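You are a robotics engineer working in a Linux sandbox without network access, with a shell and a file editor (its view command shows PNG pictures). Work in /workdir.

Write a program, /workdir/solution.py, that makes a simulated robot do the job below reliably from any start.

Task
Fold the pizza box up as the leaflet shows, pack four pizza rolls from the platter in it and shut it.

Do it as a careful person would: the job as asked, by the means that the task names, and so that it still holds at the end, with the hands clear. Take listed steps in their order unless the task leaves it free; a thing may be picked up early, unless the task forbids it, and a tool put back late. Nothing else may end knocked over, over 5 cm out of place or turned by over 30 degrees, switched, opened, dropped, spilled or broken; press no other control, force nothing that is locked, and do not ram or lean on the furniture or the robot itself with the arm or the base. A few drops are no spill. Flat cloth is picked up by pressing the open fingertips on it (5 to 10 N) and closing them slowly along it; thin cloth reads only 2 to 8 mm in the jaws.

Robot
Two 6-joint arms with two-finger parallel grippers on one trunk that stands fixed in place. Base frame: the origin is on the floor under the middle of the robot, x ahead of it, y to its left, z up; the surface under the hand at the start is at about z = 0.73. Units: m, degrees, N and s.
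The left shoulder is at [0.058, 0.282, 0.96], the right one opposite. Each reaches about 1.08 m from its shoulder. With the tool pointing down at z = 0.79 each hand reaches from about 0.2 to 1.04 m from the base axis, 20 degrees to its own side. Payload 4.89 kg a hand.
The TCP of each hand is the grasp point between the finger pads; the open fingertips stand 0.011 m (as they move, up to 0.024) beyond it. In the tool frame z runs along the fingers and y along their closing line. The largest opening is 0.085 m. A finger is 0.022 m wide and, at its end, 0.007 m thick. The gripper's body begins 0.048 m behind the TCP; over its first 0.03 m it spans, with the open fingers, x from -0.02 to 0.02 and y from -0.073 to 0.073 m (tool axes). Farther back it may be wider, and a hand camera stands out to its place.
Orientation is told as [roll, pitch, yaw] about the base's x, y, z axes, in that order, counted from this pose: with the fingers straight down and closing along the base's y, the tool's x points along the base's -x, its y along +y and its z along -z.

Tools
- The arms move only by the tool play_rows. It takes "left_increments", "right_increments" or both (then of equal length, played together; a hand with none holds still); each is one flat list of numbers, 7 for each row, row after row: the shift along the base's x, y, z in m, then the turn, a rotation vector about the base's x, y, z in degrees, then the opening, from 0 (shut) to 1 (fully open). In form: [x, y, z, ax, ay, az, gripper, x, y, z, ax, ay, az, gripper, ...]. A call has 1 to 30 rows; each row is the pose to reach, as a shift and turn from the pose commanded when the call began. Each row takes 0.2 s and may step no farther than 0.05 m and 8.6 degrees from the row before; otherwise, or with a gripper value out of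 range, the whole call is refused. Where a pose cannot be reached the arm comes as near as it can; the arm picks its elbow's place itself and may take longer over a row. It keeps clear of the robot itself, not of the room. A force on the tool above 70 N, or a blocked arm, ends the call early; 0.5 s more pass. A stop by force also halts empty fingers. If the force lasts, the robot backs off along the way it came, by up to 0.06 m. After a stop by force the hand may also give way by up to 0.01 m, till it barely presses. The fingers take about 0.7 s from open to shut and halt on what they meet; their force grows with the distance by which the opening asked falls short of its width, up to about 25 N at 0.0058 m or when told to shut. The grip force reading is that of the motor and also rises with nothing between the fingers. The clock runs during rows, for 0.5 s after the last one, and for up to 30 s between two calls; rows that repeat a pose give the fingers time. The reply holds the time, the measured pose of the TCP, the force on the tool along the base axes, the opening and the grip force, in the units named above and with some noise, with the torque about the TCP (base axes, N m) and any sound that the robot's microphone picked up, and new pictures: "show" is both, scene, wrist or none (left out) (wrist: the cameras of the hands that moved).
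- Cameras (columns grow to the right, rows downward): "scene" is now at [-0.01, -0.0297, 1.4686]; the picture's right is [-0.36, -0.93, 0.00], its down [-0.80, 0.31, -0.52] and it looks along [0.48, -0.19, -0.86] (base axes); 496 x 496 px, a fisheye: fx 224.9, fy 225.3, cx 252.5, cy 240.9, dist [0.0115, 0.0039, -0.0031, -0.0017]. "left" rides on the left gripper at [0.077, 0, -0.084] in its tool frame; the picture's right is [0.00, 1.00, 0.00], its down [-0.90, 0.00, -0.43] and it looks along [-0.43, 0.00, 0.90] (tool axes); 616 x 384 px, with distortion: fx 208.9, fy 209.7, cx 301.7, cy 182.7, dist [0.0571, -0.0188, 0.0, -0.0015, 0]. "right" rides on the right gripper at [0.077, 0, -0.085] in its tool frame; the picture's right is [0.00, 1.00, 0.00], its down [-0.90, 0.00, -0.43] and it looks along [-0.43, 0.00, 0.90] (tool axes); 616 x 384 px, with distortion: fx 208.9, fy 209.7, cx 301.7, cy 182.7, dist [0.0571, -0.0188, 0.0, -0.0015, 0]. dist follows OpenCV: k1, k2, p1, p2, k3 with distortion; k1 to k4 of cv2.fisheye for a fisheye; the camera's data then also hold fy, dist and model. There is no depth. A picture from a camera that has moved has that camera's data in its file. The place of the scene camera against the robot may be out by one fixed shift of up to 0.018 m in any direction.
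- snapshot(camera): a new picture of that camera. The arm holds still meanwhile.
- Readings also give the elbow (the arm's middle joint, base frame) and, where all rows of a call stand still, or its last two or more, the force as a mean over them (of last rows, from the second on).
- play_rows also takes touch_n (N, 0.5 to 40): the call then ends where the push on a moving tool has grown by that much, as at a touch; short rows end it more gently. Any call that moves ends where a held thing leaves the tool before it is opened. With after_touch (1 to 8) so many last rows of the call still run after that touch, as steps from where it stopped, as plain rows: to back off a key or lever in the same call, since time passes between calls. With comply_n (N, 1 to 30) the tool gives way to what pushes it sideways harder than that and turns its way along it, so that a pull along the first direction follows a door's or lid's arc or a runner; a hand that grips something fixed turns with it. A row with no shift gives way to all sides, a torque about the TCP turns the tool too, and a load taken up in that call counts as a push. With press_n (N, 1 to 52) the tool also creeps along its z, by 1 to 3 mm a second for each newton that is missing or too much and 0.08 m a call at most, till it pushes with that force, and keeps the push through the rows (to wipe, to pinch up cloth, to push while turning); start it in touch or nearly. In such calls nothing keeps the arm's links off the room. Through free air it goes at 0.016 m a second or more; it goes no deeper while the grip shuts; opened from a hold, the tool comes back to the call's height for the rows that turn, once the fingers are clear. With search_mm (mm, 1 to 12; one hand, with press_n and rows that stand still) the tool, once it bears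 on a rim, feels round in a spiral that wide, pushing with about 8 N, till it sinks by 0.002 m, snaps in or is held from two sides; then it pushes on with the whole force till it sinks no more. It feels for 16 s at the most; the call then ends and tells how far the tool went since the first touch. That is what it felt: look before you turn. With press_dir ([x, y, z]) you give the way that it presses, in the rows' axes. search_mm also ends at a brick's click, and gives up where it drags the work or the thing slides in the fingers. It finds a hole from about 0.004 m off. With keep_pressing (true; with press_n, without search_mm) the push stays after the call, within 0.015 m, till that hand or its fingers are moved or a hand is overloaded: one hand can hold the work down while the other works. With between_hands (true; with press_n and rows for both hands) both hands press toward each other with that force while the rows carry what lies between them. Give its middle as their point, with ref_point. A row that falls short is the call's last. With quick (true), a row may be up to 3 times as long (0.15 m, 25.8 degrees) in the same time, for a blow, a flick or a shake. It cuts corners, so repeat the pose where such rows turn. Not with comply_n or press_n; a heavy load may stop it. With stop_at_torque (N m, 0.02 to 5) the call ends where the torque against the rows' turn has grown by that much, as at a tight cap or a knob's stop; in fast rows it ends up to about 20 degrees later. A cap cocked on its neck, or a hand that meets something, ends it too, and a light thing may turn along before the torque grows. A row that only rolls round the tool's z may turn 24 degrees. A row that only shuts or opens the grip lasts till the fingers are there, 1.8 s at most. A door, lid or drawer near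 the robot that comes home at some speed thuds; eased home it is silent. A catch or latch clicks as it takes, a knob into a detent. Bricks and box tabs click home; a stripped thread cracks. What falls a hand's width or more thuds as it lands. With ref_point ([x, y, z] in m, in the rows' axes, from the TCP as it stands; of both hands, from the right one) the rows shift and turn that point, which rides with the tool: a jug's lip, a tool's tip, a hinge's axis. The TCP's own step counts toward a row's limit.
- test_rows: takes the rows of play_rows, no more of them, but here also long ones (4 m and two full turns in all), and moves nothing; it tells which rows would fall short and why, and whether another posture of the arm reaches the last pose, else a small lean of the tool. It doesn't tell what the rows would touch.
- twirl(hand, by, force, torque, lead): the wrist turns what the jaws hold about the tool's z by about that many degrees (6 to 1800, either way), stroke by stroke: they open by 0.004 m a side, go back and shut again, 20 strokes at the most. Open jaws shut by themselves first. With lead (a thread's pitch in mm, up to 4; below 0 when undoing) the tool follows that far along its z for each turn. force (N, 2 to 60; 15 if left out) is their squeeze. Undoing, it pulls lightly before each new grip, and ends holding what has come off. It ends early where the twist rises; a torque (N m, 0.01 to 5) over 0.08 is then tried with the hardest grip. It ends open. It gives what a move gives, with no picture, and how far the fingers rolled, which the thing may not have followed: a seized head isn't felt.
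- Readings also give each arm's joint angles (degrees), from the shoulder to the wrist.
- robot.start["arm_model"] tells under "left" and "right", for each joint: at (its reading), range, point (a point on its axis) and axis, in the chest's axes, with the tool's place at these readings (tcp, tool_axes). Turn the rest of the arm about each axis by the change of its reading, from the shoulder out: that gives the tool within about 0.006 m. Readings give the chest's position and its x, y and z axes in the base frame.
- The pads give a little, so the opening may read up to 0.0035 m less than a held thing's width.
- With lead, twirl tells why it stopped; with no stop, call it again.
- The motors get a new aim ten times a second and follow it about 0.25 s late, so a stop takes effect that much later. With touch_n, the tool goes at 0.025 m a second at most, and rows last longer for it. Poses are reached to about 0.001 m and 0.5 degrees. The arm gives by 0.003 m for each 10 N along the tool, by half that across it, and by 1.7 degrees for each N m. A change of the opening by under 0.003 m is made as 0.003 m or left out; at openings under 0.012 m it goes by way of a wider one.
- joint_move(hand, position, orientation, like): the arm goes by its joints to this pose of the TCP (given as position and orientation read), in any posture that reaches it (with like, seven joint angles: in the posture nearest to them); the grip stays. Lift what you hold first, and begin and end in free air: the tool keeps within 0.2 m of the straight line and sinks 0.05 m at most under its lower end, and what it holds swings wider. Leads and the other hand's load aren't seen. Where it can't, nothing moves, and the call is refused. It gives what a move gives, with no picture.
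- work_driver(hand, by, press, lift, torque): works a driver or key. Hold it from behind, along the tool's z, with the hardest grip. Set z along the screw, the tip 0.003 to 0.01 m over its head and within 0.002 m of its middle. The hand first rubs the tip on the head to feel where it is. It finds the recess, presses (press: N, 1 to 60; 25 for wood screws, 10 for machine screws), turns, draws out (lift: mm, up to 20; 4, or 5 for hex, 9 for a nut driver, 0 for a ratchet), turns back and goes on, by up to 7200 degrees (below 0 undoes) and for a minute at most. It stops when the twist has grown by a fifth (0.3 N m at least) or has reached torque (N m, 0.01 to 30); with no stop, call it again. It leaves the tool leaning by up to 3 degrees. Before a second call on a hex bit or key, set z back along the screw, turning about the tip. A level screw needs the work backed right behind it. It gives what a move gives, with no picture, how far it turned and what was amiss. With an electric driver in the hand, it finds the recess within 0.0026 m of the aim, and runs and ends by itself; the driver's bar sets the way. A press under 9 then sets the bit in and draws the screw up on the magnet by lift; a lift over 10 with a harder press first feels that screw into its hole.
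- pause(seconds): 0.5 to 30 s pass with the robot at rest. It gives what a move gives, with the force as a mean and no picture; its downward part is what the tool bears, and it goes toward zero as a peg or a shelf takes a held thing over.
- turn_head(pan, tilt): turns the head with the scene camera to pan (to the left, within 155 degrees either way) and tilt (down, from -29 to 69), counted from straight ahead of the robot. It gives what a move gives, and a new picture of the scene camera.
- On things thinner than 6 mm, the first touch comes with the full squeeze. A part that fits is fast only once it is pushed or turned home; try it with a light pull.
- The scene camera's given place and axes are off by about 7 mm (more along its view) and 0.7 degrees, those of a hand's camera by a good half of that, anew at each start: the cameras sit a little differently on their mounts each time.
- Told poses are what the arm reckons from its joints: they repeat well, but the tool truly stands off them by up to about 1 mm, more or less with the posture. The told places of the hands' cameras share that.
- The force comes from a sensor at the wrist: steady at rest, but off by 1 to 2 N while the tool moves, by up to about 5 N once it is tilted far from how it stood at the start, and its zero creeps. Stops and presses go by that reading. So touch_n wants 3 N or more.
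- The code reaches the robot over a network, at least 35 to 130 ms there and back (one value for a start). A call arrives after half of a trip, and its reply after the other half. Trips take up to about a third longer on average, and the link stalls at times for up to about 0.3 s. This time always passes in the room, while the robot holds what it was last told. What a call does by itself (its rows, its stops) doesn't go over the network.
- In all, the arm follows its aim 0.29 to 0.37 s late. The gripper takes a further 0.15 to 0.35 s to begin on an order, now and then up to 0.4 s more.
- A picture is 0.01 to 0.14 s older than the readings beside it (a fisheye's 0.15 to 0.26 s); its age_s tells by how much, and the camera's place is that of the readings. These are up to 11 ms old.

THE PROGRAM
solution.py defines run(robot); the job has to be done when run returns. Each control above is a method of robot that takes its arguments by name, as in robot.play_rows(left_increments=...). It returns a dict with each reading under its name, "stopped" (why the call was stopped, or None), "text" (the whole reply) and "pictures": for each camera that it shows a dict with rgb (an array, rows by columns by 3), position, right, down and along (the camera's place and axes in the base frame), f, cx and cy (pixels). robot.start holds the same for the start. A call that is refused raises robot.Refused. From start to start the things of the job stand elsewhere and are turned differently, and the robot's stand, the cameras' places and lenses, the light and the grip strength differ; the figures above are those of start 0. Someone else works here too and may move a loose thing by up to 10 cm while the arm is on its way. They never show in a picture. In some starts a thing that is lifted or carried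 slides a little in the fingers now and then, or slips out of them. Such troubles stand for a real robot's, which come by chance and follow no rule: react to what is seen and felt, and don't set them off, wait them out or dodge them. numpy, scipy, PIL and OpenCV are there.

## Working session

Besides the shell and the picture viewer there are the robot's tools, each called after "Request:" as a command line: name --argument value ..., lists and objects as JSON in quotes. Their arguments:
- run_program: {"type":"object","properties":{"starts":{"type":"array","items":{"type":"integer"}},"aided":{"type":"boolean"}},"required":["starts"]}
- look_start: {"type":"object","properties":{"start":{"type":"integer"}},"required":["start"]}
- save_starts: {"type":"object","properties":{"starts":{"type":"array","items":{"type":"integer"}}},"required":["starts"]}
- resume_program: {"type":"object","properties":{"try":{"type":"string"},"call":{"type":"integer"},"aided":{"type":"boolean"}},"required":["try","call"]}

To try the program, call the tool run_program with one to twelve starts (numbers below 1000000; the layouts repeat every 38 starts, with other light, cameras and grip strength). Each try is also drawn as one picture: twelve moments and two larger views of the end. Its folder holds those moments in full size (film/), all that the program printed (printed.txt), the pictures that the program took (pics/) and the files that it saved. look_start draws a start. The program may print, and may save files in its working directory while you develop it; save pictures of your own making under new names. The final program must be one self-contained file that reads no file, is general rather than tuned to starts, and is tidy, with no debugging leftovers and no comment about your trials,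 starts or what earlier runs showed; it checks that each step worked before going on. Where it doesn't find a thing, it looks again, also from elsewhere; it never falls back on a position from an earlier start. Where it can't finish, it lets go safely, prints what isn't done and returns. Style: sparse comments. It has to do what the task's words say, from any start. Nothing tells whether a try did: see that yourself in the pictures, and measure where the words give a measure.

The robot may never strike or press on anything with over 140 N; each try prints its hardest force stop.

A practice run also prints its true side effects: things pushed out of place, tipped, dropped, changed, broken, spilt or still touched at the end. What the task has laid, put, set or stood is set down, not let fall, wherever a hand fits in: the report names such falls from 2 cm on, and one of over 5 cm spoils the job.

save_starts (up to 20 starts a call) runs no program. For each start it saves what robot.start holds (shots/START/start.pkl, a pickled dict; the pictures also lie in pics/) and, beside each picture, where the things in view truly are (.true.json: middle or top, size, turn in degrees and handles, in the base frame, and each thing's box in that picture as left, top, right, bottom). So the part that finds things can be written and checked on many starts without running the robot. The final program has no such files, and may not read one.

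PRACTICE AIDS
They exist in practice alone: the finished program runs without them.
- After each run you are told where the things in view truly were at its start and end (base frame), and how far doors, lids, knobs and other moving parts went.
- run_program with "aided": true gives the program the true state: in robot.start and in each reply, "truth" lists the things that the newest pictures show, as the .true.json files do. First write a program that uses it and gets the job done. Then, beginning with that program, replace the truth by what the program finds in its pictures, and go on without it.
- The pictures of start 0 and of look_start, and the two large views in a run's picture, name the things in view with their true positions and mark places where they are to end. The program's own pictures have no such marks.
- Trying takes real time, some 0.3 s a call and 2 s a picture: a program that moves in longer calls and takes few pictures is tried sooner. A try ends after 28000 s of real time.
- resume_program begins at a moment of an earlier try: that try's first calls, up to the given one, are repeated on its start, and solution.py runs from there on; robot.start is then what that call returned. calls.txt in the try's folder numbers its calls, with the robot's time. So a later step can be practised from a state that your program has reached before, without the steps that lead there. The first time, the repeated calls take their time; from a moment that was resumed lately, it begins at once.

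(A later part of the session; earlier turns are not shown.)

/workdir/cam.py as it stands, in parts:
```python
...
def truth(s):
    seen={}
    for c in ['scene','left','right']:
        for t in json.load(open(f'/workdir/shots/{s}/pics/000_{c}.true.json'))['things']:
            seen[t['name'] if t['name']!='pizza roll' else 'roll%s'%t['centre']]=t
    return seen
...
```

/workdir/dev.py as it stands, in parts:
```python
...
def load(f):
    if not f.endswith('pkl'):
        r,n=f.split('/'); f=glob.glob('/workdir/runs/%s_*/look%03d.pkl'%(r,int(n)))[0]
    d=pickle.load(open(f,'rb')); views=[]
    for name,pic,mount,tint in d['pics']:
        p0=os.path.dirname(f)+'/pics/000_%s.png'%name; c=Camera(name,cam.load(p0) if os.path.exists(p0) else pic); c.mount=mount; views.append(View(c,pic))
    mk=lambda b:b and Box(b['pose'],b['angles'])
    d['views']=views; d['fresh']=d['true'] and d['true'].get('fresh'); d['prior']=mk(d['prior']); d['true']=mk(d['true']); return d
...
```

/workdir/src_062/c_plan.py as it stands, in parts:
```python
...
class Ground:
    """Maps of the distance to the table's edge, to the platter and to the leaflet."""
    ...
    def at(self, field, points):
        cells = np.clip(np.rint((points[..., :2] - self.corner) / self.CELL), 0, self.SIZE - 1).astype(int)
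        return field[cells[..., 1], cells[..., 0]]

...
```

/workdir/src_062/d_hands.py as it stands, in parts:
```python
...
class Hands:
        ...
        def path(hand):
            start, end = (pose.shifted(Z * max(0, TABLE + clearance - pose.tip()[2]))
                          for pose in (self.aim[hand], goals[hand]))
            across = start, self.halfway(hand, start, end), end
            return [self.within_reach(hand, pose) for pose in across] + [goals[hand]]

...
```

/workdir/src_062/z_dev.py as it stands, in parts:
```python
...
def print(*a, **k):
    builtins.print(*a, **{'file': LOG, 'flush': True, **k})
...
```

View /workdir/tmp/a.png

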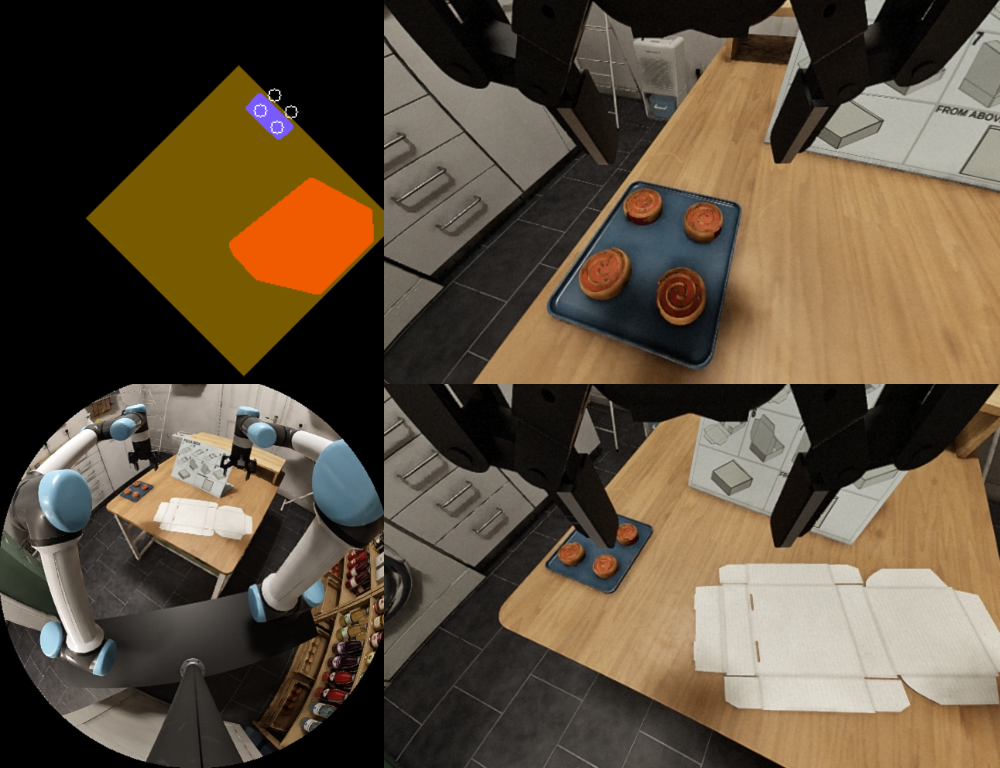

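```bash
cd /workdir && export OMP_NUM_THREADS=1; cat > t25.py <<'E'
from dev import *
out=[]
for d in sorted(glob.glob('runs/059_*')+glob.glob('runs/06[12]_*')):
    if not os.path.exists(d+'/state01.pkl'): continue
    st=pickle.load(open(d+'/state01.pkl','rb')); g=Ground.__new__(Ground); g.__dict__.update(st['ground'])
    T=cam.truth(int(d.split('start')[1])%38)
    r=np.array([t['centre'][:2] for t in T.values() if t['name']=='pizza roll'])
    out.append('%s %3.0f %3.0f a%.0f'%(d.split('start')[1],g.at(g.table,r).min()*1e3,g.at(g.platter,r).max()*1e3,(g.platter<0).sum()*.25))
print(' | '.join(out))
E
python3 t25.py; sed -n '/^\[2\]/,/^\[3\]/p;/^\[6\]/,$p' runs/062_start183/log.txt | cut -c1-150 | head -40
```

```text
102  74 -25 a300 | 106 116 -18 a291 | 108  75 -40 a330 | 111 102 -35 a334 | 76 105 -27 a303 | 77  65 -22 a310 | 78  84 -26 a300 | 83  70 -25 a298 | 87  91 -35 a322 | 90  95 -25 a298 | 92  77 -27 a296 | 98 105 -33 a301 | 155  88 -22 a304 | 157  80 -45 a342 | 158  88 -32 a340 | 160  91 -40 a334 | 161  95 -33 a300 | 162  53 -20 a260 | 167  79 -43 a324 | 169  88 -37 a319 | 171  70 -29 a318 | 172  98 -32 a316 | 173  84 -21 a282 | 156 112 -27 a315 | 164  89 -32 a317 | 170  81 -25 a299 | 175  94 -25 a312 | 177 123 -38 a320 | 179  84 -22 a298 | 180 -25  39 a166 | 181  95 -39 a332 | 183  70 -30 a310 | 185 115 -33 a329 | 188  74 -49 a343 | 189 116 -20 a292
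[2] #46 t80 raise the right side [  0.612  -0.191 149.928]
  #60 t114 inspect 106/133 err -1.3 -0.5 -0.5 RBE=-12/-24 RFE=-12/-24 RS=63/89 BAD 1.7s
raise the right side: a side does not stay up
  #68 t128 look_again 328/330 err -0.7 -0.2 -0.3 RBE=-23/-24 RFE=-21/-24 RS=89/89 1.1s
  #71 t131 hold 232/238 err -0.3 -0.2 -0.2 RBE=-23/-24 RFE=-22/-24 RS=90/89 0.9s
  #75 t136 hold 165/168 err -0.7 -0.3 -0.3 RBE=-23/-24 RFE=-22/-24 RS=89/89 0.9s
  #82 t158 inspect 107/142 err -0.7 -0.3 -0.3 RBE=-24/-27 RFE=-12/-28 RS=60/91 BAD 1.8s
raise the right side: a side does not stay up
  #90 t172 look_again 339/340 err -0.7 -0.4 -0.2 RBE=-26/-27 RFE=-12/-28 RS=91/91 BAD 0.8s
  #93 t176 hold 238/242 err -0.1 -0.2 -0.1 RBE=-27/-27 RFE=-26/-28 RS=92/91 0.9s
  #97 t180 hold 161/165 err -0.9 -0.3 -0.3 RBE=-27/-27 RFE=-26/-28 RS=91/91 1.3s
  #104 t201 inspect 102/118 err -1.3 -0.4 -0.4 RBE=-12/-31 RFE=-12/-31 RS=80/92 BAD 1.7s
[3] #104 t201 fold in the left back ear [  0.611  -0.19  150.374]
[6] #139 t269 fold in the right front ear [  0.611  -0.191 150.494]
  #148 t288 inspect 118/143 err -0.3 0.2 -0.6 RFE=84/3 BAD 0.4s
[7] #148 t288 raise the front wall [  0.611  -0.191 150.733]
raise the front wall: the card slipped off the finger
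  #163 t319 look_again 339/365 err -0.8 -0.4 -0.4 RBE=84/88 RFE=81/4 FW=0/0 0.6s
  #166 t322 hold 246/284 err -0.6 -0.0 -0.3 RFE=80/4 FW=0/0 0.8s
  #170 t327 hold 137/169 err -0.5 0.3 -0.5 RFE=78/4 IW=0/4 FW=0/0 0.6s
  #186 t369 raise_front 62/117 err -2.2 -46.2 -0.5 RFE=76/12 RS=89/42 IW=4/50 WT=100/1 FW=0/9 BAD 1.4s
raise the front wall: the front wall does not stay up
  #194 t384 look_again 255/312 err -1.0 0.1 -0.3 RFE=75/12 IW=5/50 WT=51/1 FW=0/9 1.6s
  #197 t388 slide_by_side 102/153 err -0.6 -0.4 0.1 RFE=75/12 RS=89/43 IW=4/50 WT=55/1 FW=0/9 1.3s
  #204 t401 slide_by_side 105/159 err -0.9 0.2 -0.2 RFE=75/12 RS=89/43 IW=4/50 WT=54/1 FW=0/9 1.8s
  #207 t405 hold 192/270 err -1.6 -0.8 -0.5 RBE=83/87 RFE=74/12 RS=89/43 IW=4/50 WT=55/1 FW=0/9 1.2s
  #211 t410 hold 106/155 err -0.9 -1.9 -0.8 RBE=82/87 RFE=73/12 RS=92/43 IW=5/50 WT=55/1 FW=0/9 1.3s
   #213 raise_front.bend stopped in row 20 (right hand): the force on the tool passed its limit at 74 N (the readin
raise the front wall: a hand was stopped: stopped in row 20 (right hand): the force on the tool passed its limit at 74 N (the readings are from after 
  #221 t435 look_again 271/331 err -1.5 -0.1 -0.4 RBE=81/86 RFE=76/14 IW=4/50 WT=55/1 FW=0/11 BAD 1.8s
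  #224 t441 slide_by_side 95/144 err -1.0 -0.8 -0.3 RBE=82/86 RFE=76/14 RS=91/44 IW=3/50 WT=59/1 FW=0/11 BAD 2.4s
  #231 t456 slide_by_side 99/151 err -1.0 -1.1 -0.2 RBE=82/86 RFE=74/14 RS=89/44 IW=4/50 WT=100/1 FW=0/10 BAD 1.8s
  #234 t460 hold 184/275 err -1.4 -0.7 -0.3 RFE=74/14 RS=89/44 IW=3/50 WT=58/1 FW=0/10 BAD 2.0s
  #238 t466 hold 107/156 err -0.9 -2.3 -0.8 RBE=82/86 RFE=72/14 RS=91/44 IW=3/50 WT=59/1 FW=0/10 BAD 1.3s
   #240 raise_front.bend stopped in row 19 (right hand): the force on the tool passed its limit at 85 N (the readin
raise the front wall: a hand was stopped: stopped in row 19 (right hand): the force on the tool passed its limit at 85 N (the readings are from after 
Not done: raise the front wall
```

```bash
cd /workdir; ls; wc -l src/*
```

```text
__pycache__
build.sh
cam.py
dev.py
dry.py
dryall.sh
ed.py
ev.py
ev2.py
exp1.py
exp2.py
exp3.py
lib0.py
mv.sh
pics
rep.sh
rolltest.py
runs
sheet.py
shots
solution.py
src
src_049
src_053
src_059
src_061
src_062
start0
t1.py
t10.py
t11.py
t12.py
t13.py
t14.py
t15.py
t16.py
t17.py
t18.py
t19.py
t2.py
t20.py
t21.py
t22.py
t23.py
t24.py
t25.py
t3.py
t4.py
t5.py
t6.py
t7.py
t8.py
t9.py
tmp
  206 src/a_model.py
  285 src/b_vision.py
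  221 src/c_plan.py
  114 src/d_hands.py
  205 src/e_bench.py
  168 src/f_setup.py
  224 src/g_fold.py
  195 src/h_pack.py
  102 src/i_shut.py
   49 src/y_run.py
  155 src/z_dev.py
 1924 total
```

```bash
cd /workdir; cat src/a_model.py src/b_vision.py
```

```text
"""Fold a flat pizza box as its leaflet shows, pack four pizza rolls into it and shut it.

The box frame lies on the table under the middle of the base, with y toward the lid. The left hand
works on the front half of the box and the right hand on the back half; one holds while the other folds.
"""
import contextlib
import itertools
import re

import cv2
import numpy as np
from scipy.spatial.transform import Rotation

LEFT, RIGHT = 'left', 'right'
TABLE = 0.73
CARD = 0.003
HALF_X, HALF_Y = 0.0865, 0.0915
WALL = 0.051
EAR_Y = 0.088
LID_X, LID_LENGTH = 0.082, 0.173
LID_REACH = WALL + LID_LENGTH
LID_END = HALF_Y + LID_REACH
WING, FLAP = 0.043, 0.0425
FRONT_END = 0.1995
ROLL_RADIUS, ROLL_FOOT, ROLL_HEIGHT = 0.027, 0.004, 0.022
SHADE, LIT = 1, 2
X, Y, Z = np.eye(3)


class Setback(Exception):
    """A step did not work out, but may be tried again."""


def sin(degrees):
    return np.sin(np.radians(degrees))


def cos(degrees):
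    return np.cos(np.radians(degrees))


def wrap(degrees):
    return (degrees + 180) % 360 - 180


def unit(v):
    return v / (np.linalg.norm(v, axis=-1, keepdims=True) + 1e-12)


def turn(axis, degrees):
    return Rotation.from_rotvec(np.multiply.outer(np.radians(degrees), axis)).as_matrix()


def grid(*axes):
    return np.stack(np.meshgrid(*axes, indexing='ij'), -1).reshape(-1, len(axes))


def span(reach, step):
    count = int(round(reach / step))
    return np.arange(-count, count + 1) * step


def place(pose, points):
    """Box-frame points in the base frame, for one pose (x, y, yaw) or an array of them."""
    pose, points = np.asarray(pose, float), np.asarray(points, float)
    x, y, yaw = (pose[..., i].reshape(pose.shape[:-1] + (1,) * (points.ndim - 1)) for i in range(3))
    c, s = cos(yaw), sin(yaw)
    u, v, w = points[..., 0], points[..., 1], points[..., 2]
    return np.stack(np.broadcast_arrays(x + c * u - s * v, y + s * u + c * v, TABLE + w), -1)


# ---------------------------------------------------------------- the box

class Panel:
    """A convex piece of card, given where it lies in the flat blank."""

    def __init__(self, parent, hinge, outward, outline):
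        self.parent = parent
        self.pivot = np.array([*np.multiply(outward, hinge), CARD / 2])
        self.axis = np.cross([*outward, 0.0], Z)
        outline = np.array(outline, np.float32)
        corners = outline[cv2.convexHull(outline, returnPoints=False)[:, 0]].astype(float)
        self.corners = np.c_[corners, np.zeros(len(corners))]
        sides = np.roll(self.corners, -1, 0) - self.corners
        normals = np.cross(unit(sides), Z)
        self.normals = np.vstack([normals, Z, -Z])
        self.offsets = np.r_[(normals * self.corners).sum(1), CARD, 0.0]
        self.beyond = self.corners + sides / 2 + normals * 0.001 + Z * CARD / 2
        self.white = np.ones(len(self.normals), bool)
        counts = (np.linalg.norm(sides, axis=1) / 0.006).astype(int)
        side = np.repeat(np.arange(len(sides)), counts)
        along = np.concatenate([(np.arange(n) + 1.0) / (n + 1) for n in counts])
        self.rim = self.corners[side] + sides[side] * along[:, None]
        self.rim_normals = normals[side]
        face = self.corners.mean(0) + grid(span(0.1, 0.008), span(0.1, 0.008), [CARD / 2])
        self.face = face[self.holds(face)]

    def holds(self, points):
        return (points @ self.normals.T <= self.offsets).all(1)


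def lay_out_blank():
    def band(near, far, near_half, far_half=None):
        return [(s * half, y) for s in (-1, 1) for half, y in ((near_half, near), (far_half or near_half, far))]

    def mirrored(points, sx, sy=1):
        return [(sx * x, sy * y) for x, y in points]

    panels = {
        'base': Panel(None, -HALF_Y, (0, -1), band(-HALF_Y, HALF_Y, HALF_X)),
        'front': Panel('base', HALF_Y, (0, -1), band(-HALF_Y, -0.1427, HALF_X, 0.088)),
        'top': Panel('front', 0.1427, (0, -1), band(-0.1427, -0.1495, 0.084)),
        'inner': Panel('top', 0.1495, (0, -1), band(-0.1495, -FRONT_END, 0.084, 0.081)),
        'back': Panel(None, HALF_Y, (0, 1), band(HALF_Y, HALF_Y + WALL, 0.086)),
        'lid': Panel('back', HALF_Y + WALL, (0, 1), band(HALF_Y + WALL, LID_END, LID_X)),
        'flap': Panel('lid', LID_END, (0, 1), band(LID_END, LID_END + FLAP, 0.077, 0.066)),
    }
    side = [(HALF_X, -EAR_Y), (HALF_X + WALL, -EAR_Y), (HALF_X + WALL, EAR_Y), (HALF_X, EAR_Y)]
    wing = [(LID_X, 0.147), (0.093, 0.152), (0.106, 0.163), (0.116, 0.177), (0.125, 0.196), (0.125, 0.292),
            (LID_X, 0.309)]
    tab = [(0.03, -FRONT_END), (0.063, -FRONT_END), (0.062, -0.2025), (0.031, -0.2025)]
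    for sx in (-1, 1):
        panels['side', sx] = Panel('base', HALF_X, (sx, 0), mirrored(side, sx))
        panels['wing', sx] = Panel('lid', LID_X, (sx, 0), mirrored(wing, sx))
        panels['tab', sx] = Panel('inner', FRONT_END, (0, -1), mirrored(tab, sx))
        for sy, end in ((-1, 0.149), (1, 0.1468)):
            ear = [(0.09, EAR_Y), (0.1357, EAR_Y), (0.1357, end - 0.017), (0.126, end), (0.09, end)]
            panels['ear', sx, sy] = Panel(('side', sx), EAR_Y, (0, sy), mirrored(ear, sx, sy))
    for panel in panels.values():
        panel.white[:-2] = np.any([other.holds(panel.beyond) for other in panels.values()], 0)
    return panels


PANELS = lay_out_blank()
SIDES = [('side', sx) for sx in (-1, 1)]
WINGS = [('wing', sx) for sx in (-1, 1)]
EARS = [('ear', sx, sy) for sx in (-1, 1) for sy in (-1, 1)]
LATCHED = {'front': 90.0, 'top': 80.0, 'inner': 99.0, ('side', -1): 89.8, ('side', 1): 89.8,
           ('ear', -1, -1): 90.0, ('ear', 1, -1): 90.0}


def carried_by(name):
    """The panel and all that hangs on it."""
    return [name] + [n for child, panel in PANELS.items() if panel.parent == name for n in carried_by(child)]


class Box:
    """Pose (x, y, yaw) and the fold angle of each panel; base and back wall count from the table."""

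    def __init__(self, pose, angles=None):
        self.pose = np.array(pose, float)
        self.angles = dict(angles or dict.fromkeys(PANELS, 0.0))

    def changed(self, angles):
        return Box(self.pose, {**self.angles, **angles})

    def latched(self):
        return all(self.angles[name] == angle for name, angle in LATCHED.items())

    def springy(self):
        """The panels that have been bent and that nothing holds."""
        held = LATCHED if self.latched() else ()
        return [name for name, angle in self.angles.items() if angle and name not in held]

    def frames(self):
        """Rotation and shift that take each panel from the flat blank to the base frame."""
        frames, flat = {}, (turn(Z, self.pose[2]), np.array([*self.pose[:2], TABLE]))
        for name, panel in PANELS.items():
            rotation, shift = frames.get(panel.parent, flat)
            folded = rotation @ turn(panel.axis, self.angles[name])
            frames[name] = folded, shift + (rotation - folded) @ panel.pivot
        return frames

    def point(self, name, point):
        """Box-frame place of a point of the flat blank that rides on a panel."""
        rotation, shift = Box((0, 0, 0), self.angles).frames()[name]
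        return np.asarray(point, float) @ rotation.T + shift - Z * TABLE

    def corners(self):
        frames = Box((0, 0, 0), self.angles).frames().items()
        return np.vstack([PANELS[name].corners @ turned.T + shift for name, (turned, shift) in frames]) - Z * TABLE

    def distance(self, pose):
        """How far the box would have to move to come to another pose."""
        ends = [(0, -0.2, 0), (0, 0.25, 0)]
        return np.linalg.norm(place(pose, ends) - place(self.pose, ends), axis=1).max()


def in_box_frame(box, points):
    return (points - box.pose[:2]) @ turn(Z, box.pose[2])[:2, :2]


def cast(frames, origin, rays):
    """Distance to the card along each ray, and how it looks there: a white face is LIT or in the SHADE."""
    depth, light = np.full(len(rays), np.inf), np.zeros(len(rays), int)
    for name, (rotation, shift) in frames.items():
        panel = PANELS[name]
        normals = panel.normals @ rotation.T
        slope = normals @ rays.T + 1e-12
        reach = (panel.offsets + normals @ (shift - origin))[:, None] / slope
        entries = np.where(slope < 0, reach, -np.inf)
        entry = entries.max(0)
        hit = (entry > 0) & (entry < depth) & (entry < np.where(slope > 0, reach, np.inf).min(0))
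        looks = panel.white * np.where(normals[:, 2] > 0.45, LIT, SHADE)
        depth[hit], light[hit] = entry[hit], looks[entries[:, hit].argmax(0)]
    return depth, light


# ---------------------------------------------------------------- seeing

def is_wood(rgb, level):
    r, g, b = np.moveaxis(rgb, -1, 0)
    return (r > 0.3 * level) & (r - b > 0.23 * r) & (g - b > 0.33 * (r - b)) & (g - b < 0.9 * (r - b))


def like_a_roll(rgb, level):
    """1 for sauce, less for crust and for wood, 0 for card and platter."""
    r, g, b = np.moveaxis(rgb, -1, 0)
    redness = np.interp(g / (r + 1) - 0.17 * r / level, [0.5, 0.6], [1, 0.4])
    return np.float32(redness * (r - b > np.maximum(0.3 * r, 0.035 * level)))


def is_blue(rgb, level):
    r, g, b = np.moveaxis(rgb, -1, 0)
    return (b > 0.3 * level) & (b - r > 0.17 * b) & (g > r)


class Camera:
    """What has been learnt of a camera: its colour cast, and its error of place (m) and turn (degrees)."""

    def __init__(self, name, picture):
        self.name, self.mount, self.tint = name, np.zeros(6), np.ones(3, np.float32)
        rgb = picture['rgb'][::3, ::3].reshape(-1, 3).astype(np.float32)
        rgb = rgb[(rgb.max(1) < 245) & (rgb.min(1) > 35)]
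        for tolerance in (0.3, 0.2, 0.12):
            greys = rgb[np.ptp(rgb / self.tint, axis=1) < tolerance * rgb.max(1)]
            if len(greys) > 100:
                self.tint = np.median(greys / greys.mean(1, keepdims=True), 0)


class View:
    """A picture, prepared for finding white card in it."""

    def __init__(self, camera, picture):
        self.name, self.mount, self.picture = camera.name, camera.mount, picture
        rgb = cv2.GaussianBlur(picture['rgb'].astype(np.float32), (0, 0), 0.6)
        self.rgb = np.minimum(rgb / camera.tint, 255 / camera.tint.max())
        high, low = self.rgb.max(2), self.rgb.min(2)
        self.level = level = np.percentile(high, 95)
        dark = (high < 0.24 * level).astype(np.uint8)
        dark = cv2.morphologyEx(dark, cv2.MORPH_OPEN, np.ones((5, 5), np.uint8))
        self.hidden = cv2.dilate(dark, np.ones((7, 7), np.uint8)) > 0
        self.whiteness = np.where(self.hidden, np.nan, low / (high + 0.17 * level)).astype(np.float32)

    def camera(self):
        axes = np.array([self.picture[k] for k in ('right', 'down', 'along')], float).T
        return np.array(self.picture['position']) + axes @ self.mount[:3], axes @ turn(self.mount[3:], 1.0)

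    def project(self, points):
        origin, axes = self.camera()
        x, y, z = np.moveaxis((points - origin) @ axes, -1, 0)
        k = self.picture['dist']
        if self.picture['model'] == 'fisheye':
            radius = np.hypot(x, y) + 1e-12
            angle = np.arctan2(radius, z)
            a = angle * angle
            scale = angle * (1 + a * (k[0] + a * (k[1] + a * (k[2] + a * k[3])))) / radius
            x, y = x * scale, y * scale
        else:
            z = np.maximum(z, 1e-4)
            x, y = x / z, y / z
            r = np.minimum(x * x + y * y, 3.6)
            scale = 1 + r * (k[0] + r * (k[1] + r * k[4]))
            x, y = (x * scale + 2 * k[2] * x * y + k[3] * (r + 2 * x * x),
                    y * scale + 2 * k[3] * x * y + k[2] * (r + 2 * y * y))
        pixels = np.stack([self.picture['cx'] + self.picture['f'] * x, self.picture['cy'] + self.picture['fy'] * y], -1)
        return np.clip(pixels, -1e4, 1e4)

    def sample(self, pixels, image=None):
        """Image values at a 2-d array of pixels; nan outside the picture."""
        image = self.whiteness if image is None else image
        if not pixels.size:
            return np.zeros(pixels.shape[:-1] + image.shape[2:], np.float32)
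        return cv2.remap(image, pixels.astype(np.float32), None, cv2.INTER_LINEAR, borderValue=(np.nan,) * 4)


class Outline:
    """The points of a box at which a view should show a white face ending, or passing behind a darker one.

    Offsets from them count in pixels, or in 0.8 mm where the card is so near that this is more.
    """

    def __init__(self, view, box, names=PANELS):
        self.view = view
        frames = box.frames()
        origin, _ = view.camera()
        self.names = list(names)
        parts = []
        for index, name in enumerate(self.names):
            panel, (rotation, shift) = PANELS[name], frames[name]
            eye = (origin - shift) @ rotation
            cut = (((eye - panel.rim) * panel.rim_normals).sum(1) > 0) & (rotation[2, 2] < 0.9)
            rim, normals = (np.vstack([values, values[cut]]) for values in (panel.rim, panel.rim_normals))
            near = np.arange(len(rim)) < len(panel.rim)
            rim[:, 2] = CARD * (near == (eye[2] > CARD / 2))
            parts.append((rim, rim @ rotation.T + shift, np.cross(Z, normals) @ rotation.T, normals @ rotation.T,
                          np.tile(rotation[:, 2] * np.sign(eye[2]), (len(rim), 1)), np.full(len(rim), index), near))
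        local, world, tangents, outward, facing, owner, near = map(np.concatenate, zip(*parts))
        distance = np.linalg.norm(world - origin, axis=1)
        rays = (world - origin) / distance[:, None]
        across = unit(np.cross(rays, tangents))
        across *= np.sign((across * outward).sum(1, keepdims=True))
        grain = np.maximum(1, 0.0008 * view.picture['f'] / distance)[:, None]
        offsets = np.array([-2.2, -0.2, 0.5, 1.5, 6.0])[:, None, None] * grain / view.picture['f']
        probes = rays + offsets * across
        depth, light = (a.reshape(5, -1) for a in cast(frames, origin, probes.reshape(-1, 3)))
        inside, outside = light[:2].min(0), light[2:4].max(0)
        apart = depth[3] > distance + 0.004
        behind = ((origin + probes[4] * np.minimum(depth[4], 9)[:, None] - world) * facing).sum(1) < -0.002
        hides = (light[2:4].min(0) > 0) & (outside + light[4] == 2 * LIT) & (light[:2].max(0) < LIT) & behind
        keep = (near & (inside > outside) & ((outside == 0) | apart) | hides) & (depth[1] > distance - 0.005)
        across[hides] *= -1
        inside, outside = np.where(hides, LIT, inside), np.where(hides, light[:2].max(0), outside)
        self.local, self.owner, self.world = local[keep], owner[keep], world[keep]
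        self.across, self.free = across[keep], (outside + light[4] == 0)[keep]
        self.certainty = np.where(inside - outside == LIT, 1.0, 0.35)[keep]
        self.pixels = view.project(self.world)
        along = unit(view.project(self.world + tangents[keep] * 1e-4) - self.pixels)
        self.normals = along[:, ::-1] * [1, -1]
        beside = view.project(self.world + self.across * 1e-4) - self.pixels
        self.normals *= np.sign((self.normals * beside).sum(1, keepdims=True)) * grain[keep]

    def moved(self, frames):
        """How far along their normals the points lie elsewhere with these frames."""
        rotations = np.array([frames[name][0] for name in self.names])[self.owner]
        shifts = np.array([frames[name][1] for name in self.names])[self.owner]
        world = np.einsum('nij,nj->ni', rotations, self.local) + shifts
        return ((self.view.project(world) - self.pixels) * self.normals).sum(1) / ((self.normals ** 2).sum(1) + 1e-9)

    def match(self, reach):
        """Offset to the best step from white within reach; nan where there is none."""
        steps = span(reach + 2.0, 0.5)
        pixels = self.pixels[:, None] + steps[:, None] * self.normals[:, None]
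        beside = 1.2 * self.normals[:, None, ::-1] * [1, -1]
        profile = sum(self.view.sample(pixels + s * beside) for s in (-1, 0, 1)) / 3
        self.seen = np.isfinite(profile[:, np.abs(steps) <= 2]).all(1)
        drop = np.nan_to_num(profile[:, :-6] - profile[:, 6:] + profile[:, 1:-5] - profile[:, 5:-1]) / 2
        steps = steps[3:-3]
        before, middle, after = drop[:, :-2], drop[:, 1:-1], drop[:, 2:]
        peaks = (middle >= before) & (middle > after) & (middle > 0.07) & (profile[:, :-8] > 0.42)
        merit = np.where(peaks, np.minimum(middle, 0.2) * (1 - 0.5 * np.abs(steps[1:-1]) / reach), 0)
        best = (np.arange(len(drop)), merit.argmax(1))
        fine = 0.25 * (before - after)[best] / np.minimum((before - 2 * middle + after)[best], -1e-6)
        return np.where(self.seen & (merit[best] > 0), steps[1:-1][best[1]] + fine, np.nan)


def agreement(views, box, names=PANELS, tolerance=1.2):
    """How many outline points of the named panels are confirmed, and how many are in sight."""
    found = seen = 0
    for view in views:
        outline = Outline(view, box, names)
        confirmed = np.abs(outline.match(tolerance + 1)) < tolerance
        found += confirmed.sum()
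        seen += np.maximum(confirmed, outline.seen * outline.certainty).sum()
    return int(found), int(seen)


def fit(views, box, free=(), reaches=(10, 6, 4, 2.5, 2), moves=True, mounts=()):
    """The box with its pose, its free angles and the given camera mounts adjusted to the edges seen."""
    free = list(free)
    start = np.concatenate([box.pose, [box.angles[name] for name in free], *mounts])
    steps = np.array([1e-4, 1e-4, 0.05] + [0.1] * len(free) + ([1e-4] * 3 + [0.03] * 3) * len(mounts))
    doubt = np.array(([0.01, 0.01, 3.0] if moves else [1e-4, 1e-4, 0.03]) + [6.0] * len(free)
                     + ([0.002] * 3 + [0.2] * 3) * len(mounts))
    start[3 + len(free):] = 0
    values = np.concatenate([start[:3 + len(free)], *mounts])

    def apply(v):
        for i, mount in enumerate(mounts):
            mount[:] = v[3 + len(free) + 6 * i:][:6]
        return Box(v[:3], {**box.angles, **dict(zip(free, v[3:]))})

    for reach in reaches:
        outlines = [Outline(view, apply(values)) for view in views]
        offsets = np.concatenate([outline.match(reach) for outline in outlines])
        columns = []
        for change in np.diag(steps):
            frames = apply(values + change).frames()
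            columns.append(np.concatenate([outline.moved(frames) for outline in outlines]))
        good = np.isfinite(offsets)
        slopes, offsets = (np.array(columns).T / steps)[good], offsets[good]
        change = np.zeros(len(values))
        for scale in np.geomspace(reach, max(0.5, reach / 6), 6):
            weights = 0.5 / (1 + ((offsets - slopes @ change) / scale) ** 2) ** 2
            normal = slopes.T @ (slopes * weights[:, None]) + np.diag(doubt ** -2)
            change = np.linalg.solve(normal, slopes.T @ (weights * offsets) + (start - values) / doubt ** 2)
        values = values + change
    return apply(values)


def sweep(views, box, poses, width):
    """Contrast of the box's silhouette, taken width (m) to either side, at each of many poses."""
    total = np.zeros(len(poses))
    for view in views:
        outline = Outline(view, box)
        chosen = np.flatnonzero(outline.free)
        chosen = chosen[::len(chosen) // 70 + 1]
        rotation = turn(Z, box.pose[2])
        points = (outline.world[chosen] - place(box.pose, [0, 0, 0])) @ rotation
        across = outline.across[chosen] @ rotation * width
        for part in np.array_split(np.arange(len(poses)), len(poses) // 4000 + 1):
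            inside, outside = (view.sample(view.project(place(poses[part], points + s * across))) for s in (-1, 1))
            contrast = np.clip(inside - outside, -0.2, 0.2) - 0.05 - 0.5 * np.maximum(0, 0.55 - inside)
            total[part] += np.nansum(contrast, 1)
    return total


def search(views, box, reach, yaw_reach):
    """The best pose for the box within reach (m) and yaw_reach (degrees) of where it is supposed."""
    poses = box.pose + grid(span(reach, 0.02), span(reach, 0.02), span(yaw_reach, 8))
    scores = sweep(views, box, poses, 0.014)
    results = []
    for _ in range(4):
        pose = poses[scores.argmax()]
        near = pose + grid(span(0.018, 0.006), span(0.018, 0.006), span(8, 2))
        near_scores = sweep(views, Box(pose, box.angles), near, 0.006)
        results.append((near_scores.max(), near[near_scores.argmax()]))
        alike = (np.abs(poses[:, :2] - pose[:2]).max(1) < 0.03) & (np.abs(wrap(poses[:, 2] - pose[2])) < 12)
        scores[alike] = -np.inf
    return Box(max(results, key=lambda result: result[0])[1], box.angles)


def likely_folds(name):
    """The states in which a panel that was worked on may have been left."""
    if name == 'front':
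        lying = [(0, top, 4) for top in range(0, 105, 5)] + [(0, 0, inner) for inner in range(0, 105, 5)]
        raised = [(front, top, inner) for front in range(15, 70, 5)
                  for top, inner in ((35, 4), (46, 4), (50, 22), (59, 40), (50, 52))]
        return [LATCHED] + [dict(zip(('front', 'top', 'inner'), angles)) for angles in lying + raised]
    if name == 'back':
        ajar = [(back, lid) for lid in (0, 9, 18, 30, 45) for back in np.arange(0, 92, 2.5)]
        return [{'base': 0, 'back': back, 'lid': lid} for back, lid in ajar + [(90, a) for a in range(51, 91, 3)]]
    if name == 'base':
        return [{name: angle} for angle in np.arange(0, 16, 1.5)]
    return [{name: angle} for angle in range(-24 if name in EARS else 0, 124 if name == 'flap' else 104, 4)]


def cover(view, box, names, ground):
    """White minus wood where the named panels would be the only card in front of the bare table."""
    frames, origin = box.frames(), view.camera()[0]
    points = np.vstack([PANELS[name].face @ frames[name][0].T + frames[name][1] for name in names])
    normals = np.vstack([np.tile(frames[name][0][:, 2], (len(PANELS[name].face), 1)) for name in names])
    rays, pixels = unit(points - origin), view.project(points)[None]
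    alone = np.isinf(cast({name: frame for name, frame in frames.items() if name not in names}, origin, rays)[0])
    bare = ground.bare(origin + rays * (TABLE - origin[2]) / np.minimum(rays[:, 2:], -0.01))
    evidence = 1.0 * (view.sample(pixels)[0] > 0.6) * bare - is_wood(view.sample(pixels, view.rgb)[0], view.level)
    return (evidence * np.abs((rays * normals).sum(1)))[alone].sum()


def scan(views, box, name, ground):
    """The box with the state of one panel that the views bear out best."""
    # a lid that is down hides the walls, so these have a say too
    names = list(PANELS) if name == 'back' and box.angles['lid'] > 50 else carried_by(name)

    def merit(angles):
        candidate = box.changed(angles)
        found, seen = agreement(views, candidate, names, tolerance=2.5)
        change = sum(abs(angle - box.angles[n]) for n, angle in angles.items())
        if name in SIDES + EARS:
            return found - 0.25 * seen - 0.15 * change + sum(cover(view, candidate, names, ground) for view in views)
        return found - 0.4 * seen - 0.05 * change

    return box.changed(max([{}] + likely_folds(name), key=merit))


def track(views, box, unsure, tolerance, ground=None):
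    """The box as the views show it, with the unsure panels looked for afresh; None if they do not confirm it."""
    best, best_merit = None, 0
    for reach in (0, 0.12):
        guess = search(views, box, reach, 32) if reach else box
        guess = fit(views, guess, reaches=np.array([6, 2]) + tolerance)
        for name in PANELS:
            if name in unsure:
                guess = scan(views, guess, name, ground)
        guess = fit(views, guess, guess.springy(), reaches=np.array([4, 2, 0.5, 0]) + tolerance)
        found, seen = agreement(views, guess, tolerance=tolerance)
        if found > 30 and found - 0.5 * seen > best_merit:
            best, best_merit = guess, found - 0.5 * seen + 5
        if found > max(30, 0.8 * seen):
            break
    return best
```

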